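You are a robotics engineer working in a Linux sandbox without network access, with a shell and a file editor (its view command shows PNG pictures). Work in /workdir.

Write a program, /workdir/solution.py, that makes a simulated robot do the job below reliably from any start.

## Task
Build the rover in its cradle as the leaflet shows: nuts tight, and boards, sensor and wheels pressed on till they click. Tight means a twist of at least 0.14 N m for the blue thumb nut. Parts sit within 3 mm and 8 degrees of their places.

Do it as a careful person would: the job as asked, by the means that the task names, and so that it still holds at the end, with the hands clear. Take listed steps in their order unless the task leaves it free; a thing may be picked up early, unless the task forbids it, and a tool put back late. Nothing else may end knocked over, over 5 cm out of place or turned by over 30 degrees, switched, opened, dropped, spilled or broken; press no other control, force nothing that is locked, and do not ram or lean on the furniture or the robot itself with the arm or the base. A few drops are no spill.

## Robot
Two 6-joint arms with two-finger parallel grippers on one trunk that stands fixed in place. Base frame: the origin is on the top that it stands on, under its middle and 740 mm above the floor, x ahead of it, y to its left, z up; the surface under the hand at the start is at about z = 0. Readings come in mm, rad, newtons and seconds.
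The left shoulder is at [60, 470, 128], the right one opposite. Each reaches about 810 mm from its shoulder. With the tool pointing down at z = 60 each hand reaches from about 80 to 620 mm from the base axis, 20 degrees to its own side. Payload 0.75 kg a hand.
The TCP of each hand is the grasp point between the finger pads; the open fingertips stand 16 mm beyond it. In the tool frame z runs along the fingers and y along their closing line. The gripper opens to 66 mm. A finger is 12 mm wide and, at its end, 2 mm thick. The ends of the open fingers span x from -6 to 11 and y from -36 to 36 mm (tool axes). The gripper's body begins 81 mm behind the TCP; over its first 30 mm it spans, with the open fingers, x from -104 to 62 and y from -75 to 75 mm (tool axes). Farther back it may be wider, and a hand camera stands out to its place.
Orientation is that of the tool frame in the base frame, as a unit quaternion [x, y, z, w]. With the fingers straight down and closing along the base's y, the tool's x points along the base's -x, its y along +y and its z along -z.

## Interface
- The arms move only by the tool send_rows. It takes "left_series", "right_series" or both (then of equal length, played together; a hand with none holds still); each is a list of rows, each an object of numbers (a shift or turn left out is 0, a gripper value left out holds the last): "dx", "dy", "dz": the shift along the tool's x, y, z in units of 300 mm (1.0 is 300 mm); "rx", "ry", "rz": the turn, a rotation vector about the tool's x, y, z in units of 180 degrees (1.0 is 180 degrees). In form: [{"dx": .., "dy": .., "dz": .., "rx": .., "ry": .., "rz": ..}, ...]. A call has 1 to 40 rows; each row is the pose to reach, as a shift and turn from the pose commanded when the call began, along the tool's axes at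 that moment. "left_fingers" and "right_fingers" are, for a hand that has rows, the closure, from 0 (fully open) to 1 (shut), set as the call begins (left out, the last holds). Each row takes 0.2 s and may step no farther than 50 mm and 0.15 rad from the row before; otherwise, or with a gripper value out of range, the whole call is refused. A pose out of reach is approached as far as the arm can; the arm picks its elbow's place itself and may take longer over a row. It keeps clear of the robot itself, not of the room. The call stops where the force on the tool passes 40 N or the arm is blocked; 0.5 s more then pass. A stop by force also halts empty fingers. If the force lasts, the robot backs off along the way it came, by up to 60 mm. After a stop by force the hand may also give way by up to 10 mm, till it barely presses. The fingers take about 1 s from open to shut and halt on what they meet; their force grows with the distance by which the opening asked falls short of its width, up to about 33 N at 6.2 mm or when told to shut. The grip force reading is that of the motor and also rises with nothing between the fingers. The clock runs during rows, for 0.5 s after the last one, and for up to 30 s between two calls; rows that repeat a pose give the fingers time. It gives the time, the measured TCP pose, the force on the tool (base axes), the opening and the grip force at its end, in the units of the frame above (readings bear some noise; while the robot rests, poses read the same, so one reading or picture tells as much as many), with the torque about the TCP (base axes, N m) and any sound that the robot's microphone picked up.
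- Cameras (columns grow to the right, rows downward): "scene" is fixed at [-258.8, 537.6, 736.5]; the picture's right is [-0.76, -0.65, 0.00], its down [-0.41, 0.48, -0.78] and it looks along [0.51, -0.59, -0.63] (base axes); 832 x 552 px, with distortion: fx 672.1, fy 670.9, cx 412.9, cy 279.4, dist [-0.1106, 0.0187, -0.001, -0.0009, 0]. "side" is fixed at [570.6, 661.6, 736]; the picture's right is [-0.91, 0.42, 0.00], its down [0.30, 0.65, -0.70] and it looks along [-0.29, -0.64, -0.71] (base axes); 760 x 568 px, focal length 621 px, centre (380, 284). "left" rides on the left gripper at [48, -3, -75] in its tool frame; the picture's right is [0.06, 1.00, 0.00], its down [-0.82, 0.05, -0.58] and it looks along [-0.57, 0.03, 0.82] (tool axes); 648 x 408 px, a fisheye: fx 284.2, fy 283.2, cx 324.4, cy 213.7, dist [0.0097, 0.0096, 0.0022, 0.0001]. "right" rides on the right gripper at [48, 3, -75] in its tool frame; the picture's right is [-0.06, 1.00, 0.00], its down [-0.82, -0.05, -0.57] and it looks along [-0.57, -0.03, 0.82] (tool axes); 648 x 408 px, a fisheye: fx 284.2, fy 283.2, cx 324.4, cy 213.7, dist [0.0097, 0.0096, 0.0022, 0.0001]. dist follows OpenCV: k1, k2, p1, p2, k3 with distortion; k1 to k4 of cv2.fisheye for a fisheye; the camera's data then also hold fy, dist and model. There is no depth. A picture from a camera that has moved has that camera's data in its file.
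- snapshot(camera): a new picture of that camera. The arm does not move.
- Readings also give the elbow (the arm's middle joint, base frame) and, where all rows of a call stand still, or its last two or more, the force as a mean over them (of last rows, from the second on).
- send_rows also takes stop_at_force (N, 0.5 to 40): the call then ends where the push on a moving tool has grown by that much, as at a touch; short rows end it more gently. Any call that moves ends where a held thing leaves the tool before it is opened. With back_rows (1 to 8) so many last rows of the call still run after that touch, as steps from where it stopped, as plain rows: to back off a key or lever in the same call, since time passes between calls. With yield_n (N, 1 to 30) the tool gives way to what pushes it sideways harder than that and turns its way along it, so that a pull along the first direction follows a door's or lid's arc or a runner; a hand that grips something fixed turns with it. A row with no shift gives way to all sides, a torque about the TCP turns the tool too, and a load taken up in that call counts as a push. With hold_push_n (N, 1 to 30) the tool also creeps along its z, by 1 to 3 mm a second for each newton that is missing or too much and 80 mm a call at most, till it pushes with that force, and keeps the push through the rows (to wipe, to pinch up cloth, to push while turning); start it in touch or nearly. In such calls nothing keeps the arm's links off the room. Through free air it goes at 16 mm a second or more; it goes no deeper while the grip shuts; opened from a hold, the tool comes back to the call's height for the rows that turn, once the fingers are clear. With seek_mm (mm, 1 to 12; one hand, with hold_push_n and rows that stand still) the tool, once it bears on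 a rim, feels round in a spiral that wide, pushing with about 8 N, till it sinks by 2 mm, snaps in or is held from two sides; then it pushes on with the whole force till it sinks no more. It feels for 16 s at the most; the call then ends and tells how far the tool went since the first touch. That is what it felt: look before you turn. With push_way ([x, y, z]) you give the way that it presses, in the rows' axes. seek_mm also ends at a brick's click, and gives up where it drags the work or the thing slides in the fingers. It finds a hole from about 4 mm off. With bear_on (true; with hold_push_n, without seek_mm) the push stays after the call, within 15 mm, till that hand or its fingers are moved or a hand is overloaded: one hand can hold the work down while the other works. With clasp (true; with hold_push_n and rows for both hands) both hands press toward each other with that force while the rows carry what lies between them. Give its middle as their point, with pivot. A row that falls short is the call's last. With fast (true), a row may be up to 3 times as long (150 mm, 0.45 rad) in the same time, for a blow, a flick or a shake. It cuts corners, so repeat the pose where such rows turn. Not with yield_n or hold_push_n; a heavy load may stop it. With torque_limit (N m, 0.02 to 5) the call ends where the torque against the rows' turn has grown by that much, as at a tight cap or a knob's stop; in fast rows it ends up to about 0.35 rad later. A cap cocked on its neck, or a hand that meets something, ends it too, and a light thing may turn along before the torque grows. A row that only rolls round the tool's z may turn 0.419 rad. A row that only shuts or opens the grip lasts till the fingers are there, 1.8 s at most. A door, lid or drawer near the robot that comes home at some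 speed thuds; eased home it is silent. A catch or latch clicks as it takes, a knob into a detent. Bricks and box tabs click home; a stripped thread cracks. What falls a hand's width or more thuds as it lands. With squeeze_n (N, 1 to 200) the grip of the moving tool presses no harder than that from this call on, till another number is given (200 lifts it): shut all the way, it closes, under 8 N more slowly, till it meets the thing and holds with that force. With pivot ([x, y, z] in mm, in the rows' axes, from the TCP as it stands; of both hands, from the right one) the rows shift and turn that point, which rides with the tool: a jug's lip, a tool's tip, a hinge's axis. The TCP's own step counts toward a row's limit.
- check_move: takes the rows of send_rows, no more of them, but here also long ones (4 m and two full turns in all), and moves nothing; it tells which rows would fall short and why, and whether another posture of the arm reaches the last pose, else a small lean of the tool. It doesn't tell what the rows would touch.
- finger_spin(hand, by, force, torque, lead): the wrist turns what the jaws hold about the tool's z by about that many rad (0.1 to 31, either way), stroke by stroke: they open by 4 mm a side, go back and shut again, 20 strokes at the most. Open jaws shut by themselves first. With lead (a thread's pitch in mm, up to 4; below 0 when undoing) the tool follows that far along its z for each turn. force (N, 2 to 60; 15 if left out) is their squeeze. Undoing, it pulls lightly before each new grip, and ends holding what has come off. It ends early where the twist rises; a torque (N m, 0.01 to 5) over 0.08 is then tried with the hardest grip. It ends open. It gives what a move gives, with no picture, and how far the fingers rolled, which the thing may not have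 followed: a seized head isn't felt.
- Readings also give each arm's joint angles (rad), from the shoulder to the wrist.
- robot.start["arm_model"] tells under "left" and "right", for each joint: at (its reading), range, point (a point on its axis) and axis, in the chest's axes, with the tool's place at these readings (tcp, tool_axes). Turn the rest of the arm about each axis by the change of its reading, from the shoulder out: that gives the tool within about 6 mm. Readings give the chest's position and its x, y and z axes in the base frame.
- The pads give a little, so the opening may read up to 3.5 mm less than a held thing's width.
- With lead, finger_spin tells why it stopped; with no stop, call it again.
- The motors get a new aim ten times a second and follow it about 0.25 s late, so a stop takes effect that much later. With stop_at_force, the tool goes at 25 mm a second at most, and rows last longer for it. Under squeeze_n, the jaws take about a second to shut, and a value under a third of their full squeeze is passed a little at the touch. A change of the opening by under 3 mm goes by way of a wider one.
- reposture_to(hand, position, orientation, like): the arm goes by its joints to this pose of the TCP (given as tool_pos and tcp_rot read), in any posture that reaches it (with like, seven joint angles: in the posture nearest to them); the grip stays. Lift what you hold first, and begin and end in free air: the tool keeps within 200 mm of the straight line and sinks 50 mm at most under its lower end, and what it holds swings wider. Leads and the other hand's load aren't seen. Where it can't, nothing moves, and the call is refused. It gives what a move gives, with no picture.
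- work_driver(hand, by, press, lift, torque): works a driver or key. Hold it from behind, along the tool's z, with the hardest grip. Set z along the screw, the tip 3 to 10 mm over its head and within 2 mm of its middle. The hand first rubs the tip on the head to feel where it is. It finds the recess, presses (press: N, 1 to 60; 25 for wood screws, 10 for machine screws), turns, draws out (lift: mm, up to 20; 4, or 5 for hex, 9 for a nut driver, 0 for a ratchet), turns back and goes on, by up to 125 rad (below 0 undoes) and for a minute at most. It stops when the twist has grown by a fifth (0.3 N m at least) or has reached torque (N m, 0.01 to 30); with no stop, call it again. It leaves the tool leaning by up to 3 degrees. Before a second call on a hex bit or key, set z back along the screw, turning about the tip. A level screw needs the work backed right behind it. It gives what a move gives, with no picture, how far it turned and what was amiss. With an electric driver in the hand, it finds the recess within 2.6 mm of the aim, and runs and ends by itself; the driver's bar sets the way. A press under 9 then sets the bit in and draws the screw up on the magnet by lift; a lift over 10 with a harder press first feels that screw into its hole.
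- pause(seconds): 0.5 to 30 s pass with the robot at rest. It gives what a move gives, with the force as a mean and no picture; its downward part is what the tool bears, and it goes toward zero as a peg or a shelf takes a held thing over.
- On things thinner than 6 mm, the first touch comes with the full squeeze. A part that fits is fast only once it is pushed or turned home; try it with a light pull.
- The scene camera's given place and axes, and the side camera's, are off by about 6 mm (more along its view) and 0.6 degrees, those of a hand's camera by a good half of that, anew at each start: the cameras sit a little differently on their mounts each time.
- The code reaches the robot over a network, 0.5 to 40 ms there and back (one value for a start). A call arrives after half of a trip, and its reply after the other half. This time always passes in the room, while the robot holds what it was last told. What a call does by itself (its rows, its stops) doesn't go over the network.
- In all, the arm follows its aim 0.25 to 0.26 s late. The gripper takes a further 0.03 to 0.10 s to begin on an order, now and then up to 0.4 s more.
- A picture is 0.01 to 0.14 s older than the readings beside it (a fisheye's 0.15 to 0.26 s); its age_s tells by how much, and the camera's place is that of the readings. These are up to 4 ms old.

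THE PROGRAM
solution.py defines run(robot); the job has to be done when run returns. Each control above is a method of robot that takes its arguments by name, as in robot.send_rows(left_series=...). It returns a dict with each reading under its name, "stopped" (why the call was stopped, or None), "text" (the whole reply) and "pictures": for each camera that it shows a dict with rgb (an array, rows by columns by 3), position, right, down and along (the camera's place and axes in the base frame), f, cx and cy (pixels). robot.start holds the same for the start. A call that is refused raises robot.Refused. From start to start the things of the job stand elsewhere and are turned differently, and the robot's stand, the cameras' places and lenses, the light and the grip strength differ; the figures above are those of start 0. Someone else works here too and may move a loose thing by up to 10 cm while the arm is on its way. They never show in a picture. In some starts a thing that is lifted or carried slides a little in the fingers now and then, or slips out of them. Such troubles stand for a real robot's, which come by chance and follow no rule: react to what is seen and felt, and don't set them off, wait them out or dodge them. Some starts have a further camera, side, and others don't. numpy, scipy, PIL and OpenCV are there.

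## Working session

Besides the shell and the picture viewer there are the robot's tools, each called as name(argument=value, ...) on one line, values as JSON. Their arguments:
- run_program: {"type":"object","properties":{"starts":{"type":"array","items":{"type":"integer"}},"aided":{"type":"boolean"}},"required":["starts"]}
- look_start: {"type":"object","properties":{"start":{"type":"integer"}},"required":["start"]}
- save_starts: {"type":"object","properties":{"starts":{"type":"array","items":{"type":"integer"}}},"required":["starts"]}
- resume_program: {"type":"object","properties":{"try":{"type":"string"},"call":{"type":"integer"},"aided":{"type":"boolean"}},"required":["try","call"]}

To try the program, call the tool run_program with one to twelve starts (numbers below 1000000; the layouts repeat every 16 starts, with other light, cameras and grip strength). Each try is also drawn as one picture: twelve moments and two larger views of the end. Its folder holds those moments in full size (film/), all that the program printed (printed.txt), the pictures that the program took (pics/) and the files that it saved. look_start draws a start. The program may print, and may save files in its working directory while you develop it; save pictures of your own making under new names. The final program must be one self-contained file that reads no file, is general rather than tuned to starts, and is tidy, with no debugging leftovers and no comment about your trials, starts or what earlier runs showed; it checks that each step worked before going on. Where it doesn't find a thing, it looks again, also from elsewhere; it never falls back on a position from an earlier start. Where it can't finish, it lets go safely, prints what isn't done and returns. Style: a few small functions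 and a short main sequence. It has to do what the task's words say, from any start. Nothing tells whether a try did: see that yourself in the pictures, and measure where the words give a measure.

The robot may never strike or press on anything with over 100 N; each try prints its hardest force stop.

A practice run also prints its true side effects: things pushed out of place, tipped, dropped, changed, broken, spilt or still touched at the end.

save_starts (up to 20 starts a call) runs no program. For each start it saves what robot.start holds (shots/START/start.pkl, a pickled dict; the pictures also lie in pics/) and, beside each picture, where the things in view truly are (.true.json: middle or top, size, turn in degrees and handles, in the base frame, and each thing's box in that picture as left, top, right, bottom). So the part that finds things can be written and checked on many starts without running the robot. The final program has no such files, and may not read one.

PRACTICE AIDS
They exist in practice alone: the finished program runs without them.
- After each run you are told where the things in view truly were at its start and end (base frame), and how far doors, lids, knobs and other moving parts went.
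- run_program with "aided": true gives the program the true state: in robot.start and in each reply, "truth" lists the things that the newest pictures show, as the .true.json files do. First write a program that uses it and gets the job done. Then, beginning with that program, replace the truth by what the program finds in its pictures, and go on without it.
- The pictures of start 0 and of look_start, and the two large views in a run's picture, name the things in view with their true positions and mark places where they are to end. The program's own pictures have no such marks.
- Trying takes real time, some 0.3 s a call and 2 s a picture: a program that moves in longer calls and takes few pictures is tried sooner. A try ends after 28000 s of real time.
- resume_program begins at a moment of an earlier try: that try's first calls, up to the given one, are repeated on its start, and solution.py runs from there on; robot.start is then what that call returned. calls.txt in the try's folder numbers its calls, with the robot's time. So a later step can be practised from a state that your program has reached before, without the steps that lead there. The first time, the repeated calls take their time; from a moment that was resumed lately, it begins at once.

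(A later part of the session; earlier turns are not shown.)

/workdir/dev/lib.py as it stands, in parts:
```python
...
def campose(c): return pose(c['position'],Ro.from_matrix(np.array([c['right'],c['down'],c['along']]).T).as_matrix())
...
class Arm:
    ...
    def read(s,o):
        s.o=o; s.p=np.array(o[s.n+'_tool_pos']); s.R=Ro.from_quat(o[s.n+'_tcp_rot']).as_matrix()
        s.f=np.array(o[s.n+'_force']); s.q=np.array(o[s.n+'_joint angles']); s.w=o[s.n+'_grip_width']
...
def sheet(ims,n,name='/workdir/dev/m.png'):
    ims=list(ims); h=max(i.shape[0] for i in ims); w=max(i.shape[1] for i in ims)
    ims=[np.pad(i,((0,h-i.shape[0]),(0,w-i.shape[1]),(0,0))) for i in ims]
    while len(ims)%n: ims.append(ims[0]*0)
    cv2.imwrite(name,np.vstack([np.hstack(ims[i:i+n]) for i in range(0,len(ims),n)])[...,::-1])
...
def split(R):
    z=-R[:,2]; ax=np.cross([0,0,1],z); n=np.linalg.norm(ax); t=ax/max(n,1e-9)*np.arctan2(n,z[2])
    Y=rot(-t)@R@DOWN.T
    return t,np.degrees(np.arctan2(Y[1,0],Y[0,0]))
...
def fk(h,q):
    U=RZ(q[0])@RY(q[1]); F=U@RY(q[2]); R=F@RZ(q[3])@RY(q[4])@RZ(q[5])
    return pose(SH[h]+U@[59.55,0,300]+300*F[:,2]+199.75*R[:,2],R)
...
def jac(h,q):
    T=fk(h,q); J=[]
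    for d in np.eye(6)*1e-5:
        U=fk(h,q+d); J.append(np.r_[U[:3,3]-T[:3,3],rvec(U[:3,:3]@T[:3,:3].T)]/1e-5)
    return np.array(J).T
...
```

run_program(starts=[3,7,10], aided=true)

```text
start 3: the program ran to its end; ended at 258 s after 289 calls; force stops 0; side effects: none; picture: runs/008_start3/film.png
truly, at the start (base frame, mm): gear motor middle [236.0, 207.0, 11.0], turned -150.0 degrees; spacer sleeve middle [113.0, -226.0, 11.0], turned -28.0 degrees; gear motor middle [86.0, -98.0, 11.0], turned 31.0 degrees; spacer sleeve middle [302.0, -129.0, 11.0], turned -116.0 degrees; battery pack middle [397.0, 116.0, 9.0], turned -107.0 degrees; rover deck middle [400.0, 319.0, 19.0], turned -81.0 degrees; rover wheel middle [340.0, 185.0, 27.0], turned 0.0 degrees; blue thumb nut middle [26.0, -352.0, 7.0], turned 151.0 degrees; rover wheel middle [340.0, -205.0, 27.0], turned 0.0 degrees; blue thumb nut middle [184.0, -248.0, 7.0], turned -61.0 degrees; rover controller board middle [180.0, -145.0, 5.0], turned -158.0 degrees; motor shield middle [280.0, -371.0, 10.0], turned -132.0 degrees; distance sensor middle [379.0, -301.0, 14.0], turned 35.0 degrees; rover chassis middle [289.0, -10.0, 45.0], turned -90.0 degrees; rover leaflet middle [602.0, 6.0, 133.0], turned -91.0 degrees
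truly, at the end (base frame, mm): gear motor middle [236.0, 207.0, 11.0], turned -150.0 degrees; spacer sleeve middle [113.0, -226.0, 11.0], turned -28.0 degrees; gear motor middle [86.0, -98.0, 11.0], turned 31.0 degrees; spacer sleeve middle [302.0, -129.0, 11.0], turned -116.0 degrees; battery pack middle [397.0, 116.0, 9.0], turned -107.0 degrees; rover deck middle [400.0, 319.0, 19.0], turned -81.0 degrees; rover wheel middle [340.0, 185.0, 27.0], turned 0.0 degrees; blue thumb nut middle [26.0, -352.0, 7.0], turned 151.0 degrees; rover wheel middle [340.0, -205.0, 27.0], turned 0.0 degrees; blue thumb nut middle [184.0, -248.0, 7.0], turned -61.0 degrees; rover controller board middle [180.0, -145.0, 5.0], turned -158.0 degrees; motor shield middle [280.0, -371.0, 10.0], turned -132.0 degrees; distance sensor middle [379.0, -301.0, 14.0], turned 35.0 degrees; rover chassis middle [289.0, -10.0, 45.0], turned -90.0 degrees

start 7: the program ran to its end; ended at 254 s after 289 calls; force stops 0; side effects: none; picture: runs/008_start7/film.png
truly, at the start (base frame, mm): gear motor middle [155.0, 204.0, 11.0], turned 145.0 degrees; spacer sleeve middle [448.0, -151.0, 11.0], turned -23.0 degrees; gear motor middle [171.0, -225.0, 11.0], turned 26.0 degrees; spacer sleeve middle [267.0, 116.0, 11.0], turned -162.0 degrees; battery pack middle [184.0, -132.0, 9.0], turned 158.0 degrees; rover deck middle [330.0, 371.0, 13.0], turned -36.0 degrees; rover wheel middle [340.0, 185.0, 27.0], turned 0.0 degrees; blue thumb nut middle [165.0, 64.0, 7.0], turned -28.0 degrees; rover wheel middle [340.0, -205.0, 27.0], turned 0.0 degrees; blue thumb nut middle [273.0, -147.0, 7.0], turned -144.0 degrees; rover controller board middle [-11.0, -283.0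, 5.0], turned 25.0 degrees; motor shield middle [348.0, -345.0, 10.0], turned -42.0 degrees; distance sensor middle [436.0, 29.0, 14.0], turned 148.0 degrees; rover chassis middle [289.0, -10.0, 45.0], turned -90.0 degrees; rover leaflet middle [585.0, -53.0, 133.0], turned -93.0 degrees
truly, at the end (base frame, mm): gear motor middle [155.0, 204.0, 11.0], turned 145.0 degrees; spacer sleeve middle [448.0, -151.0, 11.0], turned -23.0 degrees; gear motor middle [171.0, -225.0, 11.0], turned 26.0 degrees; spacer sleeve middle [267.0, 116.0, 11.0], turned -162.0 degrees; battery pack middle [184.0, -132.0, 9.0], turned 158.0 degrees; rover deck middle [330.0, 371.0, 13.0], turned -36.0 degrees; rover wheel middle [340.0, 185.0, 27.0], turned 0.0 degrees; blue thumb nut middle [165.0, 64.0, 7.0], turned -28.0 degrees; rover wheel middle [340.0, -205.0, 27.0], turned 0.0 degrees; blue thumb nut middle [273.0, -147.0, 7.0], turned -144.0 degrees; rover controller board middle [-11.0, -283.0, 5.0], turned 25.0 degrees; motor shield middle [348.0, -345.0, 10.0], turned -42.0 degrees; distance sensor middle [436.0, 29.0, 14.0], turned 148.0 degrees; rover chassis middle [289.0, -10.0, 45.0], turned -90.0 degrees; rover leaflet middle [585.0, -53.0, 133.0], turned -93.0 degrees

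start 10: the program ran to its end; ended at 270 s after 301 calls; force stops 0; side effects: none; picture: runs/008_start10/film.png
truly, at the start (base frame, mm): gear motor middle [154.0, 191.0, 11.0], turned -172.0 degrees; spacer sleeve middle [324.0, -43.0, 11.0], turned 175.0 degrees; gear motor middle [29.0, -201.0, 11.0], turned -10.0 degrees; spacer sleeve middle [39.0, 239.0, 11.0], turned 104.0 degrees; battery pack middle [-12.0, 108.0, 9.0], turned 17.0 degrees; rover deck middle [271.0, 341.0, 15.0], turned -27.0 degrees; rover wheel middle [240.0, 185.0, 27.0], turned 0.0 degrees; blue thumb nut middle [328.0, 140.0, 7.0], turned -57.0 degrees; rover wheel middle [240.0, -205.0, 27.0], turned 0.0 degrees; blue thumb nut middle [201.0, 136.0, 7.0], turned 162.0 degrees; rover controller board middle [15.0, -321.0, 5.0], turned -23.0 degrees; motor shield middle [145.0, -290.0, 10.0], turned -81.0 degrees; distance sensor middle [312.0, -332.0, 14.0], turned -127.0 degrees; rover chassis middle [189.0, -10.0, 45.0], turned -90.0 degrees; rover leaflet middle [478.0, 35.0, 133.0], turned -86.0 degrees
truly, at the end (base frame, mm): gear motor middle [154.0, 191.0, 11.0], turned -172.0 degrees; spacer sleeve middle [324.0, -43.0, 11.0], turned 175.0 degrees; gear motor middle [29.0, -201.0, 11.0], turned -10.0 degrees; spacer sleeve middle [39.0, 239.0, 11.0], turned 104.0 degrees; battery pack middle [-12.0, 108.0, 9.0], turned 17.0 degrees; rover deck middle [271.0, 341.0, 15.0], turned -27.0 degrees; rover wheel middle [240.0, 185.0, 27.0], turned 0.0 degrees; blue thumb nut middle [328.0, 140.0, 7.0], turned -57.0 degrees; rover wheel middle [240.0, -205.0, 27.0], turned 0.0 degrees; blue thumb nut middle [201.0, 136.0, 7.0], turned 162.0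 degrees; rover controller board middle [15.0, -321.0, 5.0], turned -23.0 degrees; motor shield middle [145.0, -290.0, 10.0], turned -81.0 degrees; distance sensor middle [312.0, -332.0, 14.0], turned -127.0 degrees; rover chassis middle [181.0, 12.0, 50.0], turned -84.0 degrees; rover leaflet middle [478.0, 35.0, 133.0], turned -86.0 degrees
```

```bash
cd /workdir/dev; python3 -c "
from lib import *
for s in (3,7,10):
  rec=pickle.load(open(f'../runs/008_start{s}/rec.pkl','rb'))
  for h in ('right','left'):
    r=[x for x in rec if x['h']==h]
    E=np.array([x['qc']-x['q'] for x in r])*1000
    print(s,h,'max',E.max(0).round(1),'min',E.min(0).round(1),'fk',np.mean([fk(h,x['q'])[:3,3]-x['p'] for x in r],0),np.std([fk(h,x['q'])[:3,3]-x['p'] for x in r],0))
    if s==3 and h=='right':
      for x in r[:26]+r[50:62]:
        J=jac(h,x['q']); tau=J.T@np.r_[x['f']/1000,x['t']]
        print(((x['qc']-r[0]['qc'])*1000).round(0).astype(int),((x['qc']-x['q'])*1000).round(0).astype(int),tau.round(1)[:3],tau.round(2)[3:])
"
```

```text
3 right max [ 7.9 -5.7  2.5  5.   9.1 12.8] min [ -7.1 -35.7 -22.8  -7.   -8.9 -10.1] fk [-0.07 -0.01 -0.02] [0.27 0.28 0.34]
[0 0 0 0 0 0] [ 1 -8 -1  2 -1  1] [-0.4 -1.4 -1.2] [-0.14 -0.22 -0.08]
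[ 3 -3  3  9 -9  9] [  4 -13  -5   2   2   3] [-0.5 -0.7 -1.4] [-0.25 -0.76 -0.09]
[  6  -6   6  18 -18  18] [  5 -16  -4   4  -7  10] [ 0.4 -0.5 -0.4] [ 0.09 -0.03 -0.08]
[  9  -9   9  27 -27  27] [  6 -19  -3  -1  -2  10] [-0.2 -1.1 -2.3] [-0.2  -1.21 -0.14]
[ 12 -12  12  36 -36  36] [  4 -22  -2   5  -4   7] [ 0.1 -0.9 -2. ] [-0.09 -1.1  -0.09]
[ 15 -15  15  45 -45  45] [  5 -25   0   1  -4   7] [-0.2 -0.6 -2. ] [-0.14 -1.28 -0.1 ]
[ 18 -18  18  54 -54  54] [  7 -28   1  -2  -6   9] [-0.2 -0.5 -2.4] [-0.1  -1.58 -0.11]
[ 21 -21  21  63 -63  63] [  6 -31  -5   0   0   8] [-0.7 -0.5 -3.1] [-0.29 -2.23 -0.11]
[ 24 -24  24  72 -72  72] [  4 -34  -4   2  -2   6] [ 0.4 -0.2 -2.9] [ 0.12 -2.17 -0.12]
[ 27 -27  27  81 -81  81] [  3 -34  -1   4  -5   5] [ 0.1 -0.2 -2.9] [ 0.02 -2.16 -0.09]
[ 30 -30  30  90 -90  90] [  5 -33  -3  -1  -4   9] [-0.7  0.  -2.9] [-0.28 -2.31 -0.1 ]
[ 33 -33  33  99 -99  99] [  6 -36   0   1  -9   9] [-0.   0.2 -2. ] [-0.02 -1.62 -0.09]
[  36  -36   36  108 -108  108] [  5 -31  -5   0   2   9] [-0.5 -0.2 -3. ] [-0.17 -2.28 -0.12]
[ 33 -33  33  99 -99  99] [  2 -28  -8  -2   4  -1] [ 0.2  0.8 -0.9] [ 0.18 -1.08  0.07]
[ 30 -30  30  90 -90  90] [ -1 -25 -11  -1   1  -9] [-0.3  0.7  0.8] [-0.12  0.25 -0.01]
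[ 27 -27  27  81 -81  81] [ -4 -22 -14  -6  -2  -2] [0.3 0.9 1.2] [0.15 0.45 0.09]
[ 24 -24  24  72 -72  72] [ -7 -19 -14  -1  -5  -4] [0.5 1.3 2.5] [0.22 1.35 0.12]
[ 21 -21  21  63 -63  63] [ -3 -16 -17  -5   7  -1] [0.2 0.4 0.7] [0.15 0.37 0.07]
[ 18 -18  18  54 -54  54] [ -4 -13 -20  -5   9  -1] [-0.1  0.4  0.9] [0.03 0.53 0.05]
[ 15 -15  15  45 -45  45] [ -3 -10 -16   0  -1  -3] [0.3 0.1 1.4] [0.16 1.13 0.01]
[ 12 -12  12  36 -36  36] [ -5  -8 -17  -2  -1  -3] [0.3 0.8 2.7] [0.2  1.7  0.13]
[  9  -9   9  27 -27  27] [ -2  -9 -19  -6   1   0] [0.2 0.6 2.3] [0.14 1.47 0.11]
[  6  -6   6  18 -18  18] [ -5 -11 -15  -1  -4  -4] [0.1 1.1 3.1] [0.12 1.89 0.11]
[ 3 -3  3  9 -9  9] [ -3 -11 -11  -3  -5  -1] [0.1 0.6 2.8] [0.12 1.91 0.1 ]
[0 0 0 0 0 0] [ -4  -8 -14  -3   7  -1] [ 0.3 -0.5 -0. ] [0.22 0.24 0.09]
[-3  3 -3 -9  9 -9] [ -2 -12 -11  -4  -4   0] [0.  1.  2.7] [0.1  1.67 0.05]
[  4   7   2  26  19 -30] [  3 -15  -1   2  -1  -5] [-0.2 -0.9 -1.7] [-0.09 -0.85  0.06]
[ 14 -14   9 -19  22   2] [  6 -35  -3  -3  -4  11] [-0.1  0.4 -1.1] [-0.03 -1.19 -0.08]
[ -8  -2 -19 -23  10   9] [ -7 -23 -15   1   0   1] [0.6 1.4 1.2] [ 0.25  0.33 -0.08]
[ 5 -3 20 29 11  9] [  2 -24   1   5  -2   1] [-0.6 -0.7 -2.4] [-0.36 -1.56 -0.1 ]
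[  8  -3 -15  13   2 -11] [  4 -24 -10  -6  -6   2] [0.  0.9 1.4] [0.08 0.62 0.08]
[ -1  12  17  -9   4 -11] [-4 -9 -1 -4 -2  2] [ 0.  -1.1 -1.1] [ 0.04 -0.38 -0.  ]
[  4  -5  -4  23 -16   7] [  1 -26 -16   0   2   6] [0.4 0.9 0.6] [ 0.03 -0.02 -0.12]
[-17  10  11 -16  23 -26] [ -4 -11  -2  -6  -1  -2] [ 0.  -0.9 -0. ] [0.1  0.36 0.11]
[ -7 -10  -2  18 -16 -27] [  4 -31 -16   2  -2  -2] [-0.8  0.8 -0.5] [-0.39 -0.72 -0.03]
[ -4  -9 -16   5 -12  10] [  5 -28 -16   0  -3   6] [-0.5  1.   0.5] [-0.24 -0.06 -0.07]
[-12  13  -5 -24   8  26] [-3 -7 -6 -7  3  9] [-0.  -1.2 -1.1] [ 0.01 -0.22 -0.05]
[-2 14  0 -4  7 30] [ 6 -7 -3 -1  1  6] [ 0.  -1.5 -1.1] [-0.07 -0.2  -0.08]
3 left max [ 6.8 -6.2  2.7  8.   8.1 10.6] min [ -7.2 -36.2 -25.3  -7.   -7.9 -11.2] fk [-0.1   0.04 -0.13] [0.28 0.22 0.37]
7 right max [ 8.5 -5.7  4.2  6.   8.1 11.9] min [ -8.1 -34.7 -24.2  -8.  -13.9  -9.1] fk [-0.16 -0.   -0.04] [0.32 0.27 0.36]
7 left max [ 7.2 -3.2  8.6 10.   8.1  8.8] min [ -6.2 -36.2 -25.3  -7.   -8.9  -9.2] fk [ 0.01 -0.06 -0.  ] [0.28 0.23 0.35]
10 right max [ 9.8 -4.2  2.2  4.   9.2 11.3] min [ -9.4 -33.2 -23.7  -8.   -8.4  -8.8] fk [-0.12  0.03  0.01] [0.3  0.22 0.37]
10 left max [ 8.3 -4.2  1.8 10.   7.9 10.3] min [ -6.9 -35.2 -24.6  -6.   -9.1 -12.7] fk [-0.08  0.   -0.1 ] [0.29 0.23 0.37]
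```

```bash
cd /workdir
cd dev; cat > vis.py <<'E'
import cv2
import numpy as np
from scipy.spatial.transform import Rotation

inv, norm = np.linalg.inv, np.linalg.norm


# ---------------------------------------------------------------- poses

def pose(position=(0, 0, 0), rotvec=(0, 0, 0)):
    T = np.eye(4)
    T[:3, :3] = cv2.Rodrigues(np.array(rotvec, float))[0]
    T[:3, 3] = position
    return T


def shift(x=0, y=0, z=0):
    return pose((x, y, z))


def turn(x=0, y=0, z=0):
    """A rotation, given as a rotation vector in degrees."""
    return pose(rotvec=np.radians([x, y, z]))


def rotvec(T):
    return Rotation.from_matrix(T[:3, :3]).as_rotvec()


def apply(T, points):
    return np.asarray(points) @ T[:3, :3].T + T[:3, 3]


def difference(A, B):
    """Shift and rotation vector, in the outer axes, that take pose B to pose A."""
    return np.r_[A[:3, 3] - B[:3, 3], rotvec(A[:3, :3] @ B[:3, :3].T)]


def moved(T, step):
    out = pose(rotvec=step[3:]) @ T
    out[:3, 3] = T[:3, 3] + step[:3]
    return out


def unit(v):
    return v / (norm(v, axis=-1, keepdims=True) + 1e-12)


# ---------------------------------------------------------------- shapes

COLOURS = {
    "table": (105, 125, 135), "red": (185, 40, 28), "black": (38, 34, 32), "wood": (185, 145, 90),
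    "yellow": (185, 150, 20), "steel": (150, 145, 140), "white": (200, 195, 182), "blue": (25, 70, 140),
    "orange": (185, 80, 25), "green": (30, 105, 50), "purple": (75, 35, 110), "mint": (55, 145, 90),
    "hole": (45, 45, 45), "vague": (0, 0, 0)}
PALETTE = np.array(list(COLOURS.values()), np.float32)
VAGUE = len(COLOURS) - 1
OPPONENT = np.array([[.2, .2, .2], [.7, -.7, 0], [.4, .4, -.8]], np.float32)


def prism(colour, outline, low, high, axis=2):
    """A convex, anticlockwise outline drawn out along an axis; its coordinates follow that axis cyclically."""
    rings = [np.roll(np.c_[outline, np.full(len(outline), level)], axis + 1, axis=1) for level in (low, high)]
    return list(COLOURS).index(colour), rings[0], rings[1]


def arc(a, b, radius, start=0, sweep=345, count=24):
    angles = np.radians(np.linspace(start, start + sweep, count))
    return np.c_[a + radius * np.cos(angles), b + radius * np.sin(angles)]


def box(colour, x0, x1, y0, y1, z0, z1, radius=0):
    (x0, x1), (y0, y1), r = sorted((x0, x1)), sorted((y0, y1)), radius
    corners = [(x1 - r, y1 - r), (x0 + r, y1 - r), (x0 + r, y0 + r), (x1 - r, y0 + r)]
    return prism(colour, np.vstack([arc(*c, r, 90 * k, 90, 4 if r else 1) for k, c in enumerate(corners)]), z0, z1)


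def rod(colour, a, b, radius, low, high, axis=2):
    return prism(colour, arc(a, b, radius * 1.005), low, high, axis)


class Shape:
    """A rigid set of coloured convex prisms, with sample points along their edges."""

    def __init__(self, prisms, spacing=1.5):
        self.prisms = prisms
        self.colours = np.array([p[0] for p in prisms])
        planes, samples = [], []
        for index, (colour, low, high) in enumerate(prisms):
            up = unit(high[0] - low[0])
            sides = unit(np.cross(np.roll(low, -1, 0) - low, up))
            planes.append(np.c_[np.vstack([sides, up, -up]), np.r_[(sides * low).sum(1), up @ high[0], -up @ low[0]]])
            ups = np.tile(up, (len(low), 1))
            start = np.vstack([low, high, low])
            run = np.vstack([np.roll(low, -1, 0), np.roll(high, -1, 0), high]) - start
            faces = np.c_[np.vstack([sides] * 3), np.vstack([-ups, ups, np.roll(sides, 1, 0)])]
            counts = (norm(run, axis=1) / spacing + .77).astype(int) * (colour != VAGUE)
            edge = np.repeat(np.arange(len(run)), counts)
            share = (np.arange(len(edge)) - (np.cumsum(counts) - counts)[edge] + .5) / counts[edge]
            samples.append(np.c_[start[edge] + run[edge] * share[:, None], unit(run[edge]), faces[edge],
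                                 np.full(len(edge), index)])
        self.planes = planes
        self.points, self.tangents, self.face_a, self.face_b, owner = np.split(np.vstack(samples), [3, 6, 9, 12], 1)
        self.owner = owner[:, 0].astype(int)
        corners = [np.vstack(p[1:]) for p in prisms]
        self.middles = np.array([(c.min(0) + c.max(0)) / 2 for c in corners])
        self.radii = np.array([norm(c - m, axis=1).max() for c, m in zip(corners, self.middles)])

    def cast(self, T, rays):
        """Depth and colour of what unit rays from the origin meet when the shape has pose T."""
        eye, rays = inv(T)[:3, 3], rays @ T[:3, :3]
        depth, colour = np.full(len(rays), np.inf), np.zeros(len(rays), int)
        offsets = self.middles - eye
        close = (offsets ** 2).sum(1) - np.maximum(rays @ offsets.T, 0) ** 2 < self.radii ** 2
        for index in np.flatnonzero(close.any(0)):
            which, planes = np.flatnonzero(close[:, index]), self.planes[index]
            slope = planes[:, :3] @ rays[which].T + 1e-12
            reach = (planes[:, 3] - planes[:, :3] @ eye)[:, None] / slope
            enter, leave = np.where(slope < 0, reach, 0).max(0), np.where(slope > 0, reach, np.inf).min(0)
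            hit = (enter < leave) & (enter < depth[which])
            depth[which[hit]], colour[which[hit]] = enter[hit], self.colours[index]
        return depth, colour


# ---------------------------------------------------------------- pictures

class View:
    """A picture of a hand camera. Poses given to its methods are in the camera's frame."""

    def __init__(self, picture):
        self.rgb = np.ascontiguousarray(picture["rgb"], np.uint8)
        self.focal = np.array([picture["f"], picture["fy"]])
        self.centre = np.array([picture["cx"], picture["cy"]])
        self.lens = np.r_[picture["dist"][::-1], 1]
        self.features = cv2.GaussianBlur(self.rgb.astype(np.float32), (0, 0), .6) @ OPPONENT.T

    def project(self, points):
        radius = norm(points[..., :2], axis=-1) + 1e-9
        angle = np.arctan2(radius, points[..., 2])
        return self.centre + self.focal * points[..., :2] * (angle * np.polyval(self.lens, angle ** 2) / radius)[..., None]

    def rays(self, pixels):
        flat = (pixels - self.centre) / self.focal
        angle = radius = norm(flat, axis=-1, keepdims=True) + 1e-9
        for _ in range(5):
            angle = radius / np.polyval(self.lens, angle ** 2)
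        return np.concatenate([flat * np.sin(angle) / radius, np.cos(angle)], -1)

    def shows(self, pixels, margin=4):
        inside = ((pixels > margin) & (pixels < np.array(self.rgb.shape[1::-1]) - margin)).all(-1)
        return inside & (norm((pixels - self.centre) / self.focal, axis=-1) < 1.08)

    def cast(self, scene, pixels):
        rays = self.rays(pixels)
        depths, colours = map(np.array, zip(*[shape.cast(T, rays) for shape, T in scene]))
        return depths.min(0), colours[depths.argmin(0), np.arange(len(rays))]

    def outline(self, shape, T, others):
        """The shape's visible colour edges: sample numbers, pixels, outward normals and expected colour steps."""
        sight = shape.points - inv(T)[:3, 3]
        which = np.flatnonzero((sight * shape.face_a).sum(1) * (sight * shape.face_b).sum(1) < 0)
        which = which[self.shows(self.project(apply(T, shape.points[which])))]
        points = apply(T, shape.points[which])
        pixels = self.project(points)
        along = self.project(points + .1 * shape.tangents[which] @ T[:3, :3].T) - pixels
        normals = unit(along[:, ::-1] * [1, -1])
        outward = self.project(points + .1 * (shape.face_a + shape.face_b)[which] @ T[:3, :3].T) - pixels
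        normals *= np.sign((normals * outward).sum(1))[:, None]
        depth, colour = self.cast([(shape, T), *others], np.vstack([pixels + k * normals for k in (0, -1.2, 1.2, 3)]))
        (_, inner, outer, beyond), own = colour.reshape(4, -1), shape.colours[shape.owner[which]]
        keep = (depth[:len(which)] > norm(points, axis=1) - .5) & (inner == own) & (outer != own) & (beyond != own)
        keep &= (outer != VAGUE) & (beyond != VAGUE)
        return which[keep], pixels[keep], normals[keep], unit((PALETTE[outer] - PALETTE[own])[keep] @ OPPONENT.T)

    def edge_offsets(self, pixels, normals, steps, reach):
        """How far along each normal the expected colour step lies, and how clear it is (0 to 1)."""
        offsets = np.arange(-reach - 2, reach + 3)
        line = pixels[:, None] + offsets[:, None] * normals[:, None]
        across = (normals[:, ::-1] * [1, -1])[:, None]
        profile = sum(cv2.remap(self.features, (line + k * across).astype(np.float32), None, cv2.INTER_CUBIC,
                                borderMode=cv2.BORDER_REPLICATE) for k in (-1, 0, 1)) / 3
        gradient = profile[:, 2:] - profile[:, :-2]
        size = norm(gradient, axis=2)
        before, here, after = size[:, :-2], size[:, 1:-1], size[:, 2:]
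        agreement = (gradient[:, 1:-1] * steps[:, None]).sum(2) / (here + 1e-6)
        clarity = np.clip((agreement - .3) / .4, 0, 1) * here ** 2 / (here ** 2 + 100)
        clarity *= (here >= before) & (here > after) & (here > 4)
        best = np.arange(len(pixels)), (clarity * here ** .3 * (1 - .5 * (offsets[2:-2] / (reach + 1)) ** 2)).argmax(1)
        fraction = (before - after) / (2 * (before - 2 * here + after) - 1e-6)
        return offsets[2:-2][best[1]] + np.clip(fraction[best], -.5, .5), clarity[best]

    def sensitivity(self, points, T, normals):
        """Pixels that edge points move along their normals for each of the six motions of pose T."""
        points = apply(T, points)
        pixels = self.project(points)
        slope = np.stack([((self.project(points + d) - pixels) * normals).sum(1) * 100 for d in np.eye(3) / 100], 1)
        return np.c_[slope, np.cross(points - T[:3, 3], slope)]

    def fit(self, shape, guess, others=(), prior=None, reaches=(12, 8, 5, 3, 2)):
        """Pull the shape onto the picture's edges. Gives its pose, the share of edges that match, and the
        information matrix. prior is the information matrix of the guess."""
        prior = np.diag([.01] * 3 + [100.] * 3) if prior is None else prior
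        T = guess
        for reach in reaches:
            which, pixels, normals, steps = self.outline(shape, T, others)
            if len(which) < 10:
                return guess, 0, np.zeros((6, 6))
            offsets, clarity = self.edge_offsets(pixels, normals, steps, reach)
            J, step = self.sensitivity(shape.points[which], T, normals), np.zeros(6)
            pull = prior @ difference(guess, T)
            for scale in np.geomspace(reach * .7, max(reach * .15, .45), 6):
                weight = clarity / (1 + ((offsets - J @ step) / scale / 1.5) ** 2) ** 2 / (2 * scale) ** 2
                information = J.T @ (J * weight[:, None])
                step = np.linalg.solve(information + prior, J.T @ (weight * offsets) + pull)
            T = moved(T, step)
        return T, np.mean((abs(offsets - J @ step) < 1) & (clarity > .2)), information
E
cat > tools.py <<'E'
import pickle,sys,time
from vis import *
from lib import sheet,up,campose,myq,fk,ik,jac
np.set_printoptions(suppress=True,precision=2,linewidth=200)
def load(run,tags=None,hands=('right','left')):
    return [c for h in hands for c in pickle.load(open(f'/workdir/runs/{run}/{h}.pkl','rb')) if tags is None or c['tag'] in tags]
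def draw(v,items,k=2,crop=None,others=(),gamma=.7):
    im=up((255*(v.rgb/255)**gamma).astype('uint8'),k); allp=[]
    for i,(sh,T) in enumerate(items):
        w,px,n,st=v.outline(sh,T,[x for j,x in enumerate(items) if j!=i]+list(others))
        if not len(w): continue
        off,cl=v.edge_offsets(px,n,st,2); allp.append(px)
        for p,o,c in zip(px,off,cl): cv2.circle(im,tuple(int(round(16*((x+.5)*k-.5))) for x in p),12,(0,255,0) if abs(o)<1 and c>.2 else (255,0,255),-1,cv2.LINE_AA,4)
    if crop:
        c=(allp[0].min(0)+allp[0].max(0))/2 if allp else v.centre
        im=cv2.getRectSubPix(im,(int(crop[0]*k),int(crop[1]*k)),(float(round(c[0]*k))+.5,float(round(c[1]*k))+.5))
    return im
def rectify(v,T,xr,yr,z,k=8,axis=2,grid=10):
    xs=np.arange(xr[0]*k,xr[1]*k)/k; ys=np.arange(yr[1]*k,yr[0]*k,-1)/k
    X,Y=np.meshgrid(xs,ys); P=np.roll(np.stack([X,Y,X*0+z],-1),axis+1,-1)
    im=cv2.remap((255*(v.rgb/255)**.7).astype('uint8'),v.project(apply(T,P)).astype('float32'),None,cv2.INTER_CUBIC)
    for x in range(-200,200,grid):
        for y in range(-200,200,grid):
            cv2.drawMarker(im,(int((x-xr[0])*k),int((yr[1]-y)*k)),(0,255,255),cv2.MARKER_CROSS,5)
        cv2.putText(im,str(x),(int((x-xr[0])*k)-10,12),0,.4,(255,255,0)); cv2.putText(im,str(x),(0,int((yr[1]-x)*k)+4),0,.4,(255,255,0))
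    return im
def calibrate(make,par,views,Ts,others,free=None,sig=1.0,reaches=(5,4,3,3,2,2),priors=None,T0=None):
    """joint fit of shared dimensions and per-view poses"""
    par=dict(par); free=list(free or par); p0=np.array([par[k] for k in free],float); n=len(free); Ts=list(Ts); T0=T0 or list(Ts)
    for reach in reaches:
        sh=make(**par); D=[]
        for k in free:
            for e in (1e-4,-1e-4):
                s2=make(**{**par,k:par[k]+e})
                if s2.points.shape==sh.points.shape: break
            D.append((s2.points-sh.points)/e)
        D=np.array(D); H=np.eye(n)/sig**2; g=(p0-[par[k] for k in free])/sig**2; sc=[]; rs=[]
        for i,v in enumerate(views):
            pr=np.diag([.001]*3+[10.]*3) if priors is None else priors[i]
            Ts[i],s,_=v.fit(sh,Ts[i],others[i],pr,(reach,)); sc.append(s)
            if s<.35: continue
            w,px,nr,st=v.outline(sh,Ts[i],others[i]); off,cl=v.edge_offsets(px,nr,st,reach)
            J=v.sensitivity(sh.points[w],Ts[i],nr); K=np.einsum('kij,ij->ik',D[:,w]@Ts[i][:3,:3].T,J[:,:3])
            wt=cl/(1+(off/(reach*.4))**2)**2; rs+=list(off[cl>.2])
            A=J.T@(J*wt[:,None])+pr; B=K.T@(J*wt[:,None])
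            H+=K.T@(K*wt[:,None])-B@inv(A)@B.T; g+=K.T@(wt*off)-B@inv(A)@(J.T@(wt*off))
        for k,d in zip(free,np.linalg.solve(H,g)): par[k]+=d
    print('scores',np.round(np.percentile(sc,[0,10,50,100]),2),'mad px',round(1.48*np.median(np.abs(rs)),3))
    print(', '.join(f'{k}={par[k]:.2f}'+(f'(~{s:.1f})' if s>.15 else '') for k,s in zip(free,np.sqrt(np.diag(inv(H))))))
    return par,Ts
E
python3 -c "
from tools import *
C=load('008_start7',['wide'],['right'])
c=C[10]; T=inv(campose(c))@shift(289,-10,0)
a=rectify(View(c),T,(-110,110),(-75,75),21,5)
F=load('008_start7',['fingers'],['right'])
print([f['w'] for f in F])
ims=[up((255*(F[i]['rgb']/255)**.6).astype('uint8'),1.5) for i in (0,3,5)]
sheet([a]+ims,2)
"
```

```text
[65.9, 52.9, 40.0, 25.9, 13.0, 0.0, 65.9]
```

View /workdir/dev/m.png

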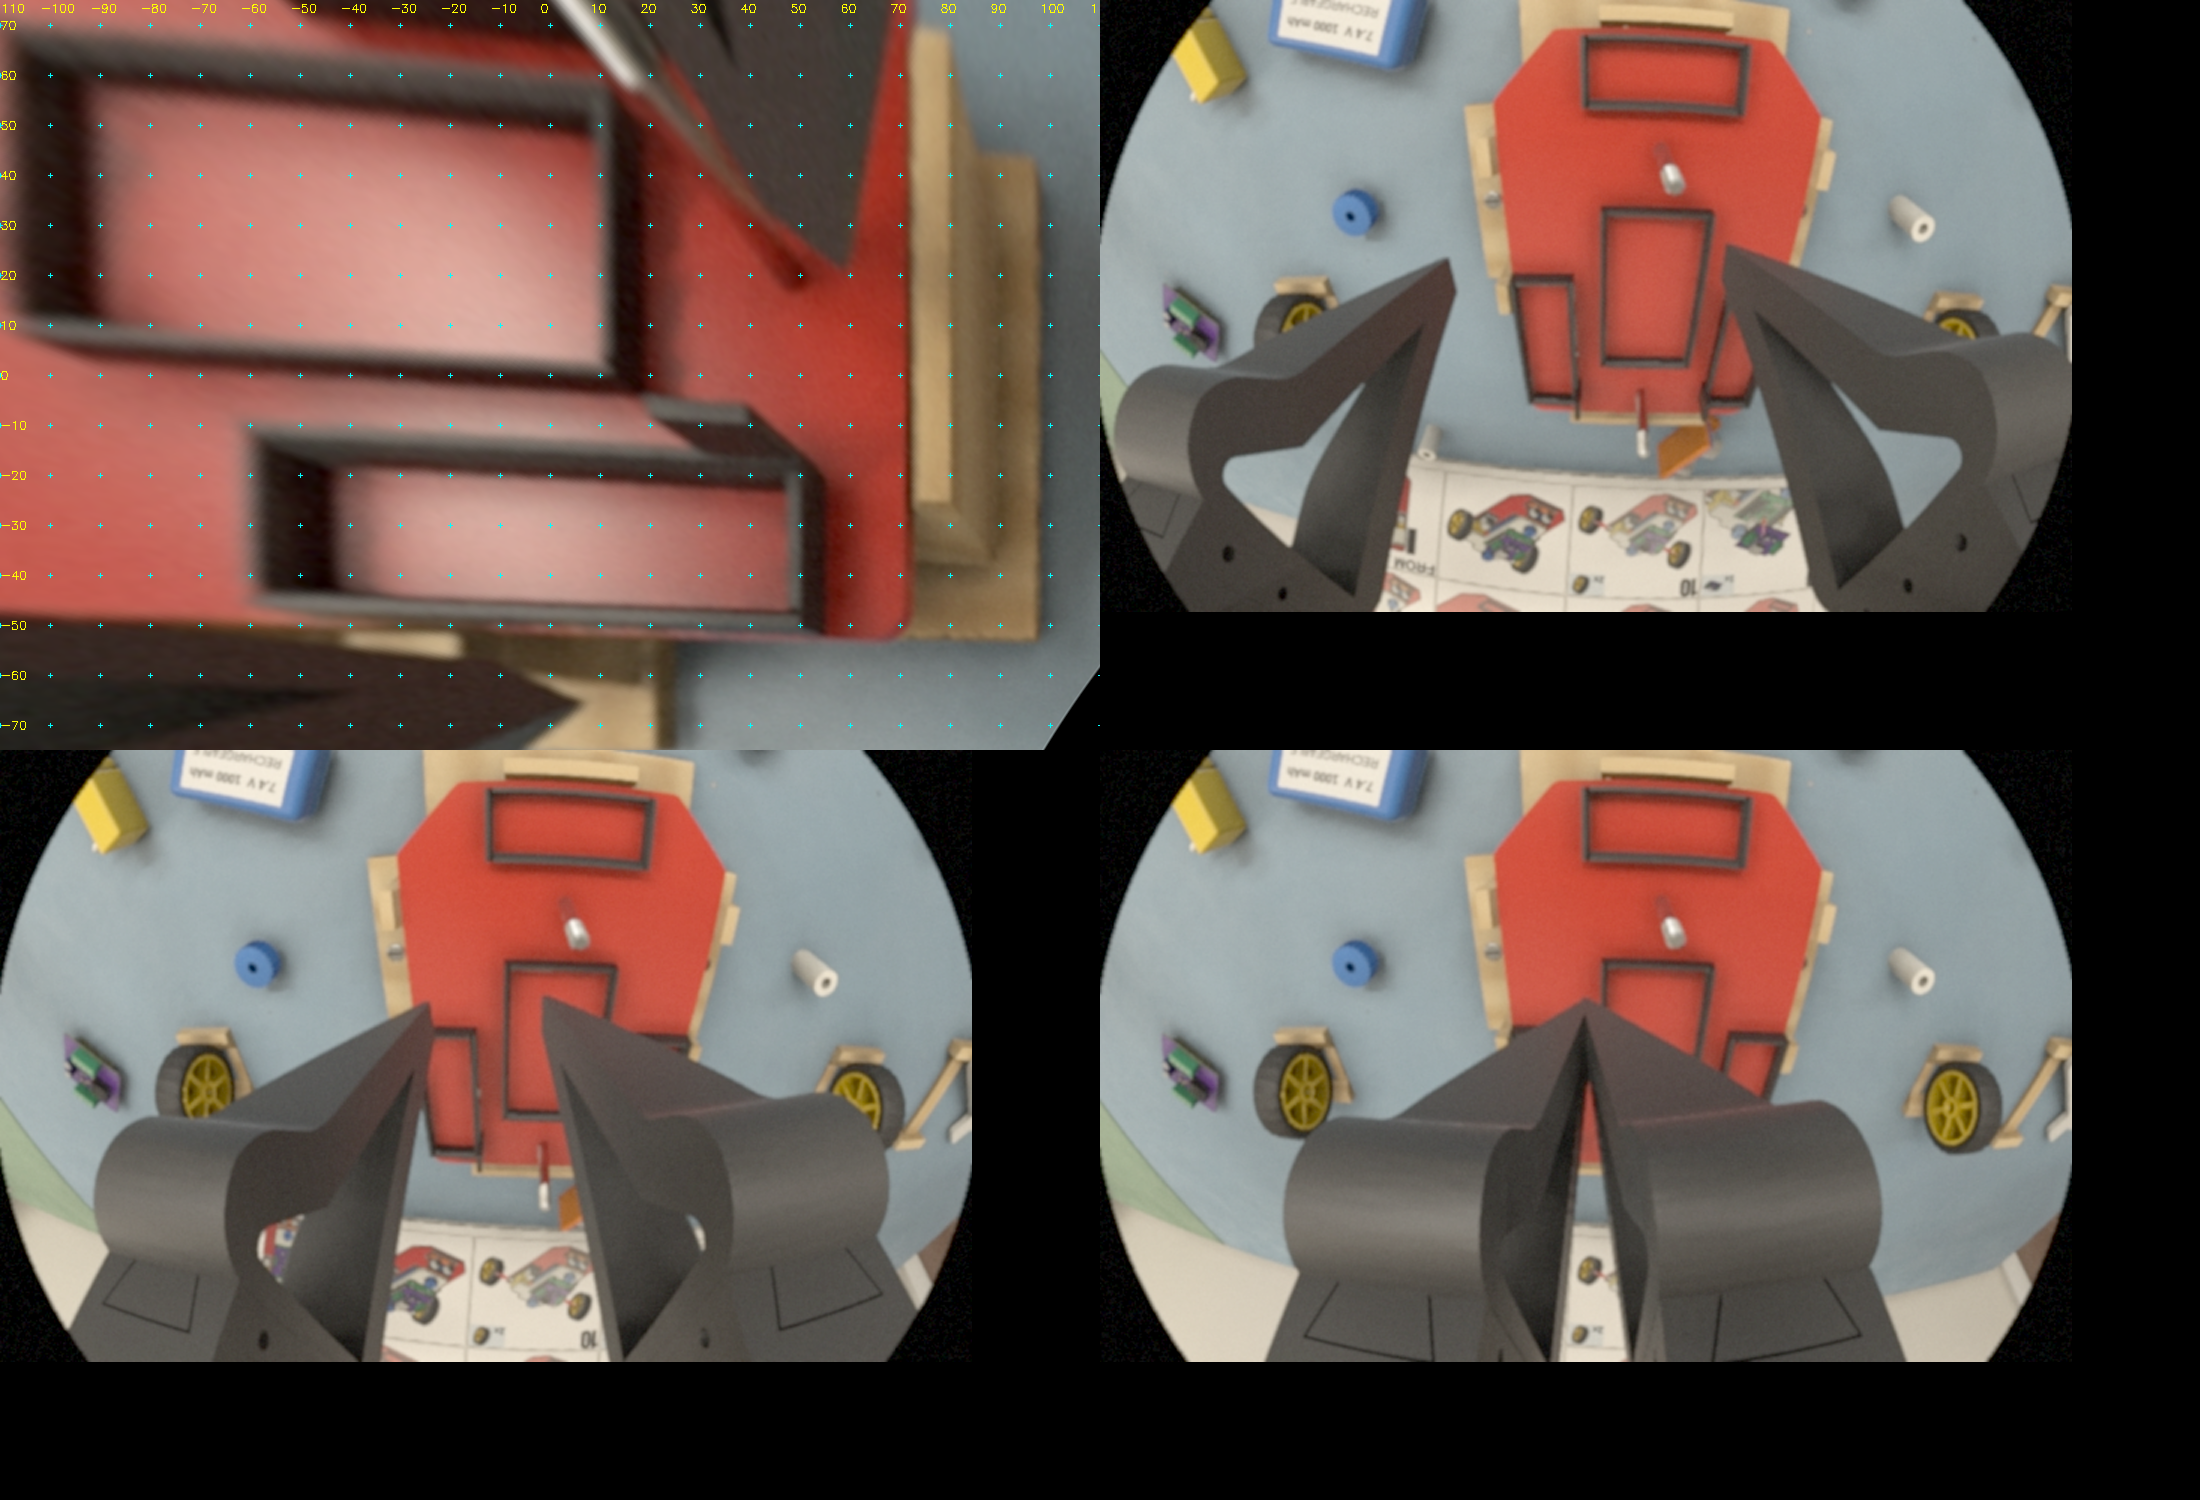

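```bash
cd /workdir/dev; python3 - <<'E'
import re
s=open('vis.py').read()
s=s.replace("""            up = unit(high[0] - low[0])
            sides = unit(np.cross(np.roll(low, -1, 0) - low, up))
""","""            up = unit(np.cross(low[1] - low[0], low[2] - low[1]))
            sides = unit(np.cross(np.roll(low, -1, 0) - low, high - low))
""")
s=s.replace('''def prism(colour, outline, low, high, axis=2):
    """A convex, anticlockwise outline drawn out along an axis; its coordinates follow that axis cyclically."""
    rings = [np.roll(np.c_[outline, np.full(len(outline), level)], axis + 1, axis=1) for level in (low, high)]
''','''def prism(colour, outline, low, high, axis=2, top=None):
    """A convex, anticlockwise outline drawn out along an axis, tapering to another outline if one is given."""
    rings = [np.roll(np.c_[ring, np.full(len(ring), level)], axis + 1, axis=1)
             for ring, level in ((outline, low), (outline if top is None else top, high))]
''')
open('vis.py','w').write(s)
s=open('tools.py').read()
s=s.replace("priors=None,T0=None):","priors=None,T0=None,keys=None):")
s=s.replace("""        sh=make(**par); D=[]
        for k in free:
            for e in (1e-4,-1e-4):
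                s2=make(**{**par,k:par[k]+e})
                if s2.points.shape==sh.points.shape: break
            D.append((s2.points-sh.points)/e)
        D=np.array(D); H=""","""        M={}
        for key in set(keys or [()]):
            sh=make(*key,**par); D=[]
            for k in free:
                for e in (1e-4,-1e-4):
                    s2=make(*key,**{**par,k:par[k]+e})
                    if s2.points.shape==sh.points.shape: break
                D.append((s2.points-sh.points)/e)
            M[key]=sh,np.array(D)
        H=""")
s=s.replace("""            Ts[i],s,_=v.fit(sh,Ts[i],others[i],pr,(reach,)); sc""","""            sh,D=M[keys[i] if keys else ()]
            Ts[i],s,_=v.fit(sh,T0[i],others[i],pr,(reach,),start=Ts[i]); sc""")
s=s.replace("B@inv(A)@(J.T@(wt*off))","B@inv(A)@(J.T@(wt*off)+pr@difference(T0[i],Ts[i]))")
open('tools.py','w').write(s)
s=open('vis.py').read()
s=s.replace("reaches=(12, 8, 5, 3, 2)):","reaches=(12, 8, 5, 3, 2), start=None):").replace("        T = guess\n","        T = guess if start is None else start\n")
open('vis.py','w').write(s)
E
cat > cal_f.py <<'E'
from tools import *
from scipy.optimize import least_squares
C=[c for s in (7,3,10) for c in load(f'008_start{s}',['fingers']) if c['w']>20]
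for s in range(16):
    d=pickle.load(open(f'../shots/{s}/start.pkl','rb'))
    for h in ('left','right'): C.append(dict(d['pictures'][h],hand=h,w=66,p=None))
def tp(c): T=np.eye(4); T[:3,:3]=c['R']; T[:3,3]=c['p']; return T
MT={}
for h in ('left','right'):
  for s in (3,7,10):
    A=[inv(tp(c))@campose(c) for c in load(f'008_start{s}',None,[h])]
    print(h,np.mean([a[:3,3] for a in A],0),np.std([a[:3,3] for a in A],0),np.round(np.mean([rotvec(a) for a in A],0),4).tolist())
  MT[h]=pose(np.mean([a[:3,3] for a in A],0),np.mean([rotvec(a) for a in A],0))
def rect(x0,x1,y0,y1):
    y0,y1=sorted((y0,y1)); return [(x1,y1),(x0,y1),(x0,y0),(x1,y0)]
def make(w,t0,t1,x0,x1,y0,y1,hx):
    return Shape([prism('black',rect(x0,x1,s*(w/2+y0),s*(w/2+y1)),-30,16,top=rect(-hx,hx,s*(w/2+t0),s*(w/2+t1))) for s in (-1,1)]+[box('vague',x0-4,x1+4,s*(w/2+y0),s*(w/2+y1+8),-80,-30) for s in (-1,1)],1)
v=View(C[0]); T=inv(MT['right'])
def res(x):
    U=T@shift(*x[4:7]); r=[]
    for P,uv in (((6,-33.5,16),(232,172.7)),((-6,-33,16),(237.3,194)),((6,33.5,16),(418,162.7)),((-6,33,16),(415.3,186.7))): r+=list(v.project(apply(U,P))-uv)
    for a,b,uv in (((-6,-33,16),(x[0],-33-x[2],-30),(188.7,396.7)),((-6,33,16),(x[0],33+x[2],-30),(473.3,386.7)),((6,-35,16),(x[1],-33-x[3],-30),(103.3,243.3)),((6,35,16),(x[1],33+x[3],-30),(566.7,226.7)),
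       ((-6,0,16),(x[0],-x[2],-30),(306,405)),((-6,0,16),(x[0],x[2],-30),(353,403)),((6,-2,16),(x[1],-x[3],-30),(198,245)),((6,2,16),(x[1],x[3],-30),(457,236))):
        r.append(284*unit(np.cross(apply(U,a),apply(U,b)))@v.rays(np.array(uv,float)))
    return np.r_[r,x[4:7]*.2]
o=least_squares(res,[-15,15,2,15,0,0,0]); print(o.x,o.fun)
par=dict(t0=0,t1=1.5,x0=o.x[0],x1=o.x[1],y0=o.x[2],y1=o.x[3],hx=6)
V=[View(c) for c in C]; keys=[(round(c['w']),) if c['w']>60 else (c['w'],) for c in C]; T0=[inv(MT[c['hand']]) for c in C]
pr=[np.diag([.1]*3+[1/.006**2]*3)]*len(C)
Ts=[v.fit(make(*k,**par),T,(),pr[0],(25,20,12,8,5))[0] for v,k,T in zip(V,keys,T0)]
par,Ts=calibrate(make,par,V,Ts,[()]*len(C),priors=pr,T0=T0,keys=keys,reaches=(5,3,3,2,2,2))
D=np.array([difference(inv(T),MT[c['hand']]) for T,c in zip(Ts,C)])*[1,1,1,57.3,57.3,57.3]
print(D[:10]); print(D[30:].mean(0),D[30:].std(0))
sheet([draw(V[i],[(make(*keys[i],**par),Ts[i])],1.2) for i in (0,3,30,41)],2)
E
python3 cal_f.py
```

```text
left [ 48.55  -2.66 -74.32] [0.61 0.54 0.17] [-0.4909, -0.4622, 1.4614]
left [ 48.53  -2.8  -74.33] [0.6  0.52 0.19] [-0.4908, -0.4612, 1.4596]
left [ 48.25  -3.33 -74.37] [0.61 0.5  0.21] [-0.4892, -0.4615, 1.4598]
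right [ 48.02   2.33 -75.72] [0.28 0.46 0.17] [-0.4704, -0.4988, 1.5762]
right [ 47.91   2.3  -75.72] [0.35 0.45 0.19] [-0.4695, -0.4981, 1.5741]
right [ 47.53   2.68 -75.64] [0.46 0.3  0.22] [-0.4683, -0.4975, 1.5747]
[-20.79   8.78   4.06  29.67   0.21  -0.28  -2.15] [-1.47 -2.72  1.39  3.85 -0.42 -2.86 -2.24  2.25  0.98  1.33 -0.94 -1.2   1.07  0.74 -0.98 -0.61  0.04 -0.06 -0.43]
scores [0.24 0.47 0.75 1.  ] mad px 0.097
t0=0.38, t1=2.30(~0.2), x0=-21.47(~0.4), x1=13.06(~0.2), y0=4.90(~0.2), y1=26.00(~0.7), hx=4.99
[[ 0.33  0.48  1.7   0.24 -0.17 -0.31]
 [ 0.46  0.63  1.74  0.32 -0.21 -0.29]
 [ 1.05  0.79  0.7   0.29 -0.24 -0.24]
 [ 0.86  0.77  0.9   0.02 -0.15  0.03]
 [ 0.36  0.5   1.7   0.25 -0.18 -0.31]
 [-2.77  0.31 -1.05 -0.36  0.27  0.  ]
 [-2.67  0.32 -1.04 -0.4   0.26  0.04]
 [-2.2   0.31 -1.49 -0.42  0.13  0.09]
 [-1.92  0.45 -1.58 -0.34  0.04  0.13]
 [-2.77  0.3  -1.04 -0.36  0.28 -0.  ]]
[-2.25  0.53 -0.73 -0.06  0.01 -0.05] [3.4  1.97 3.67 0.22 0.19 0.16]
```

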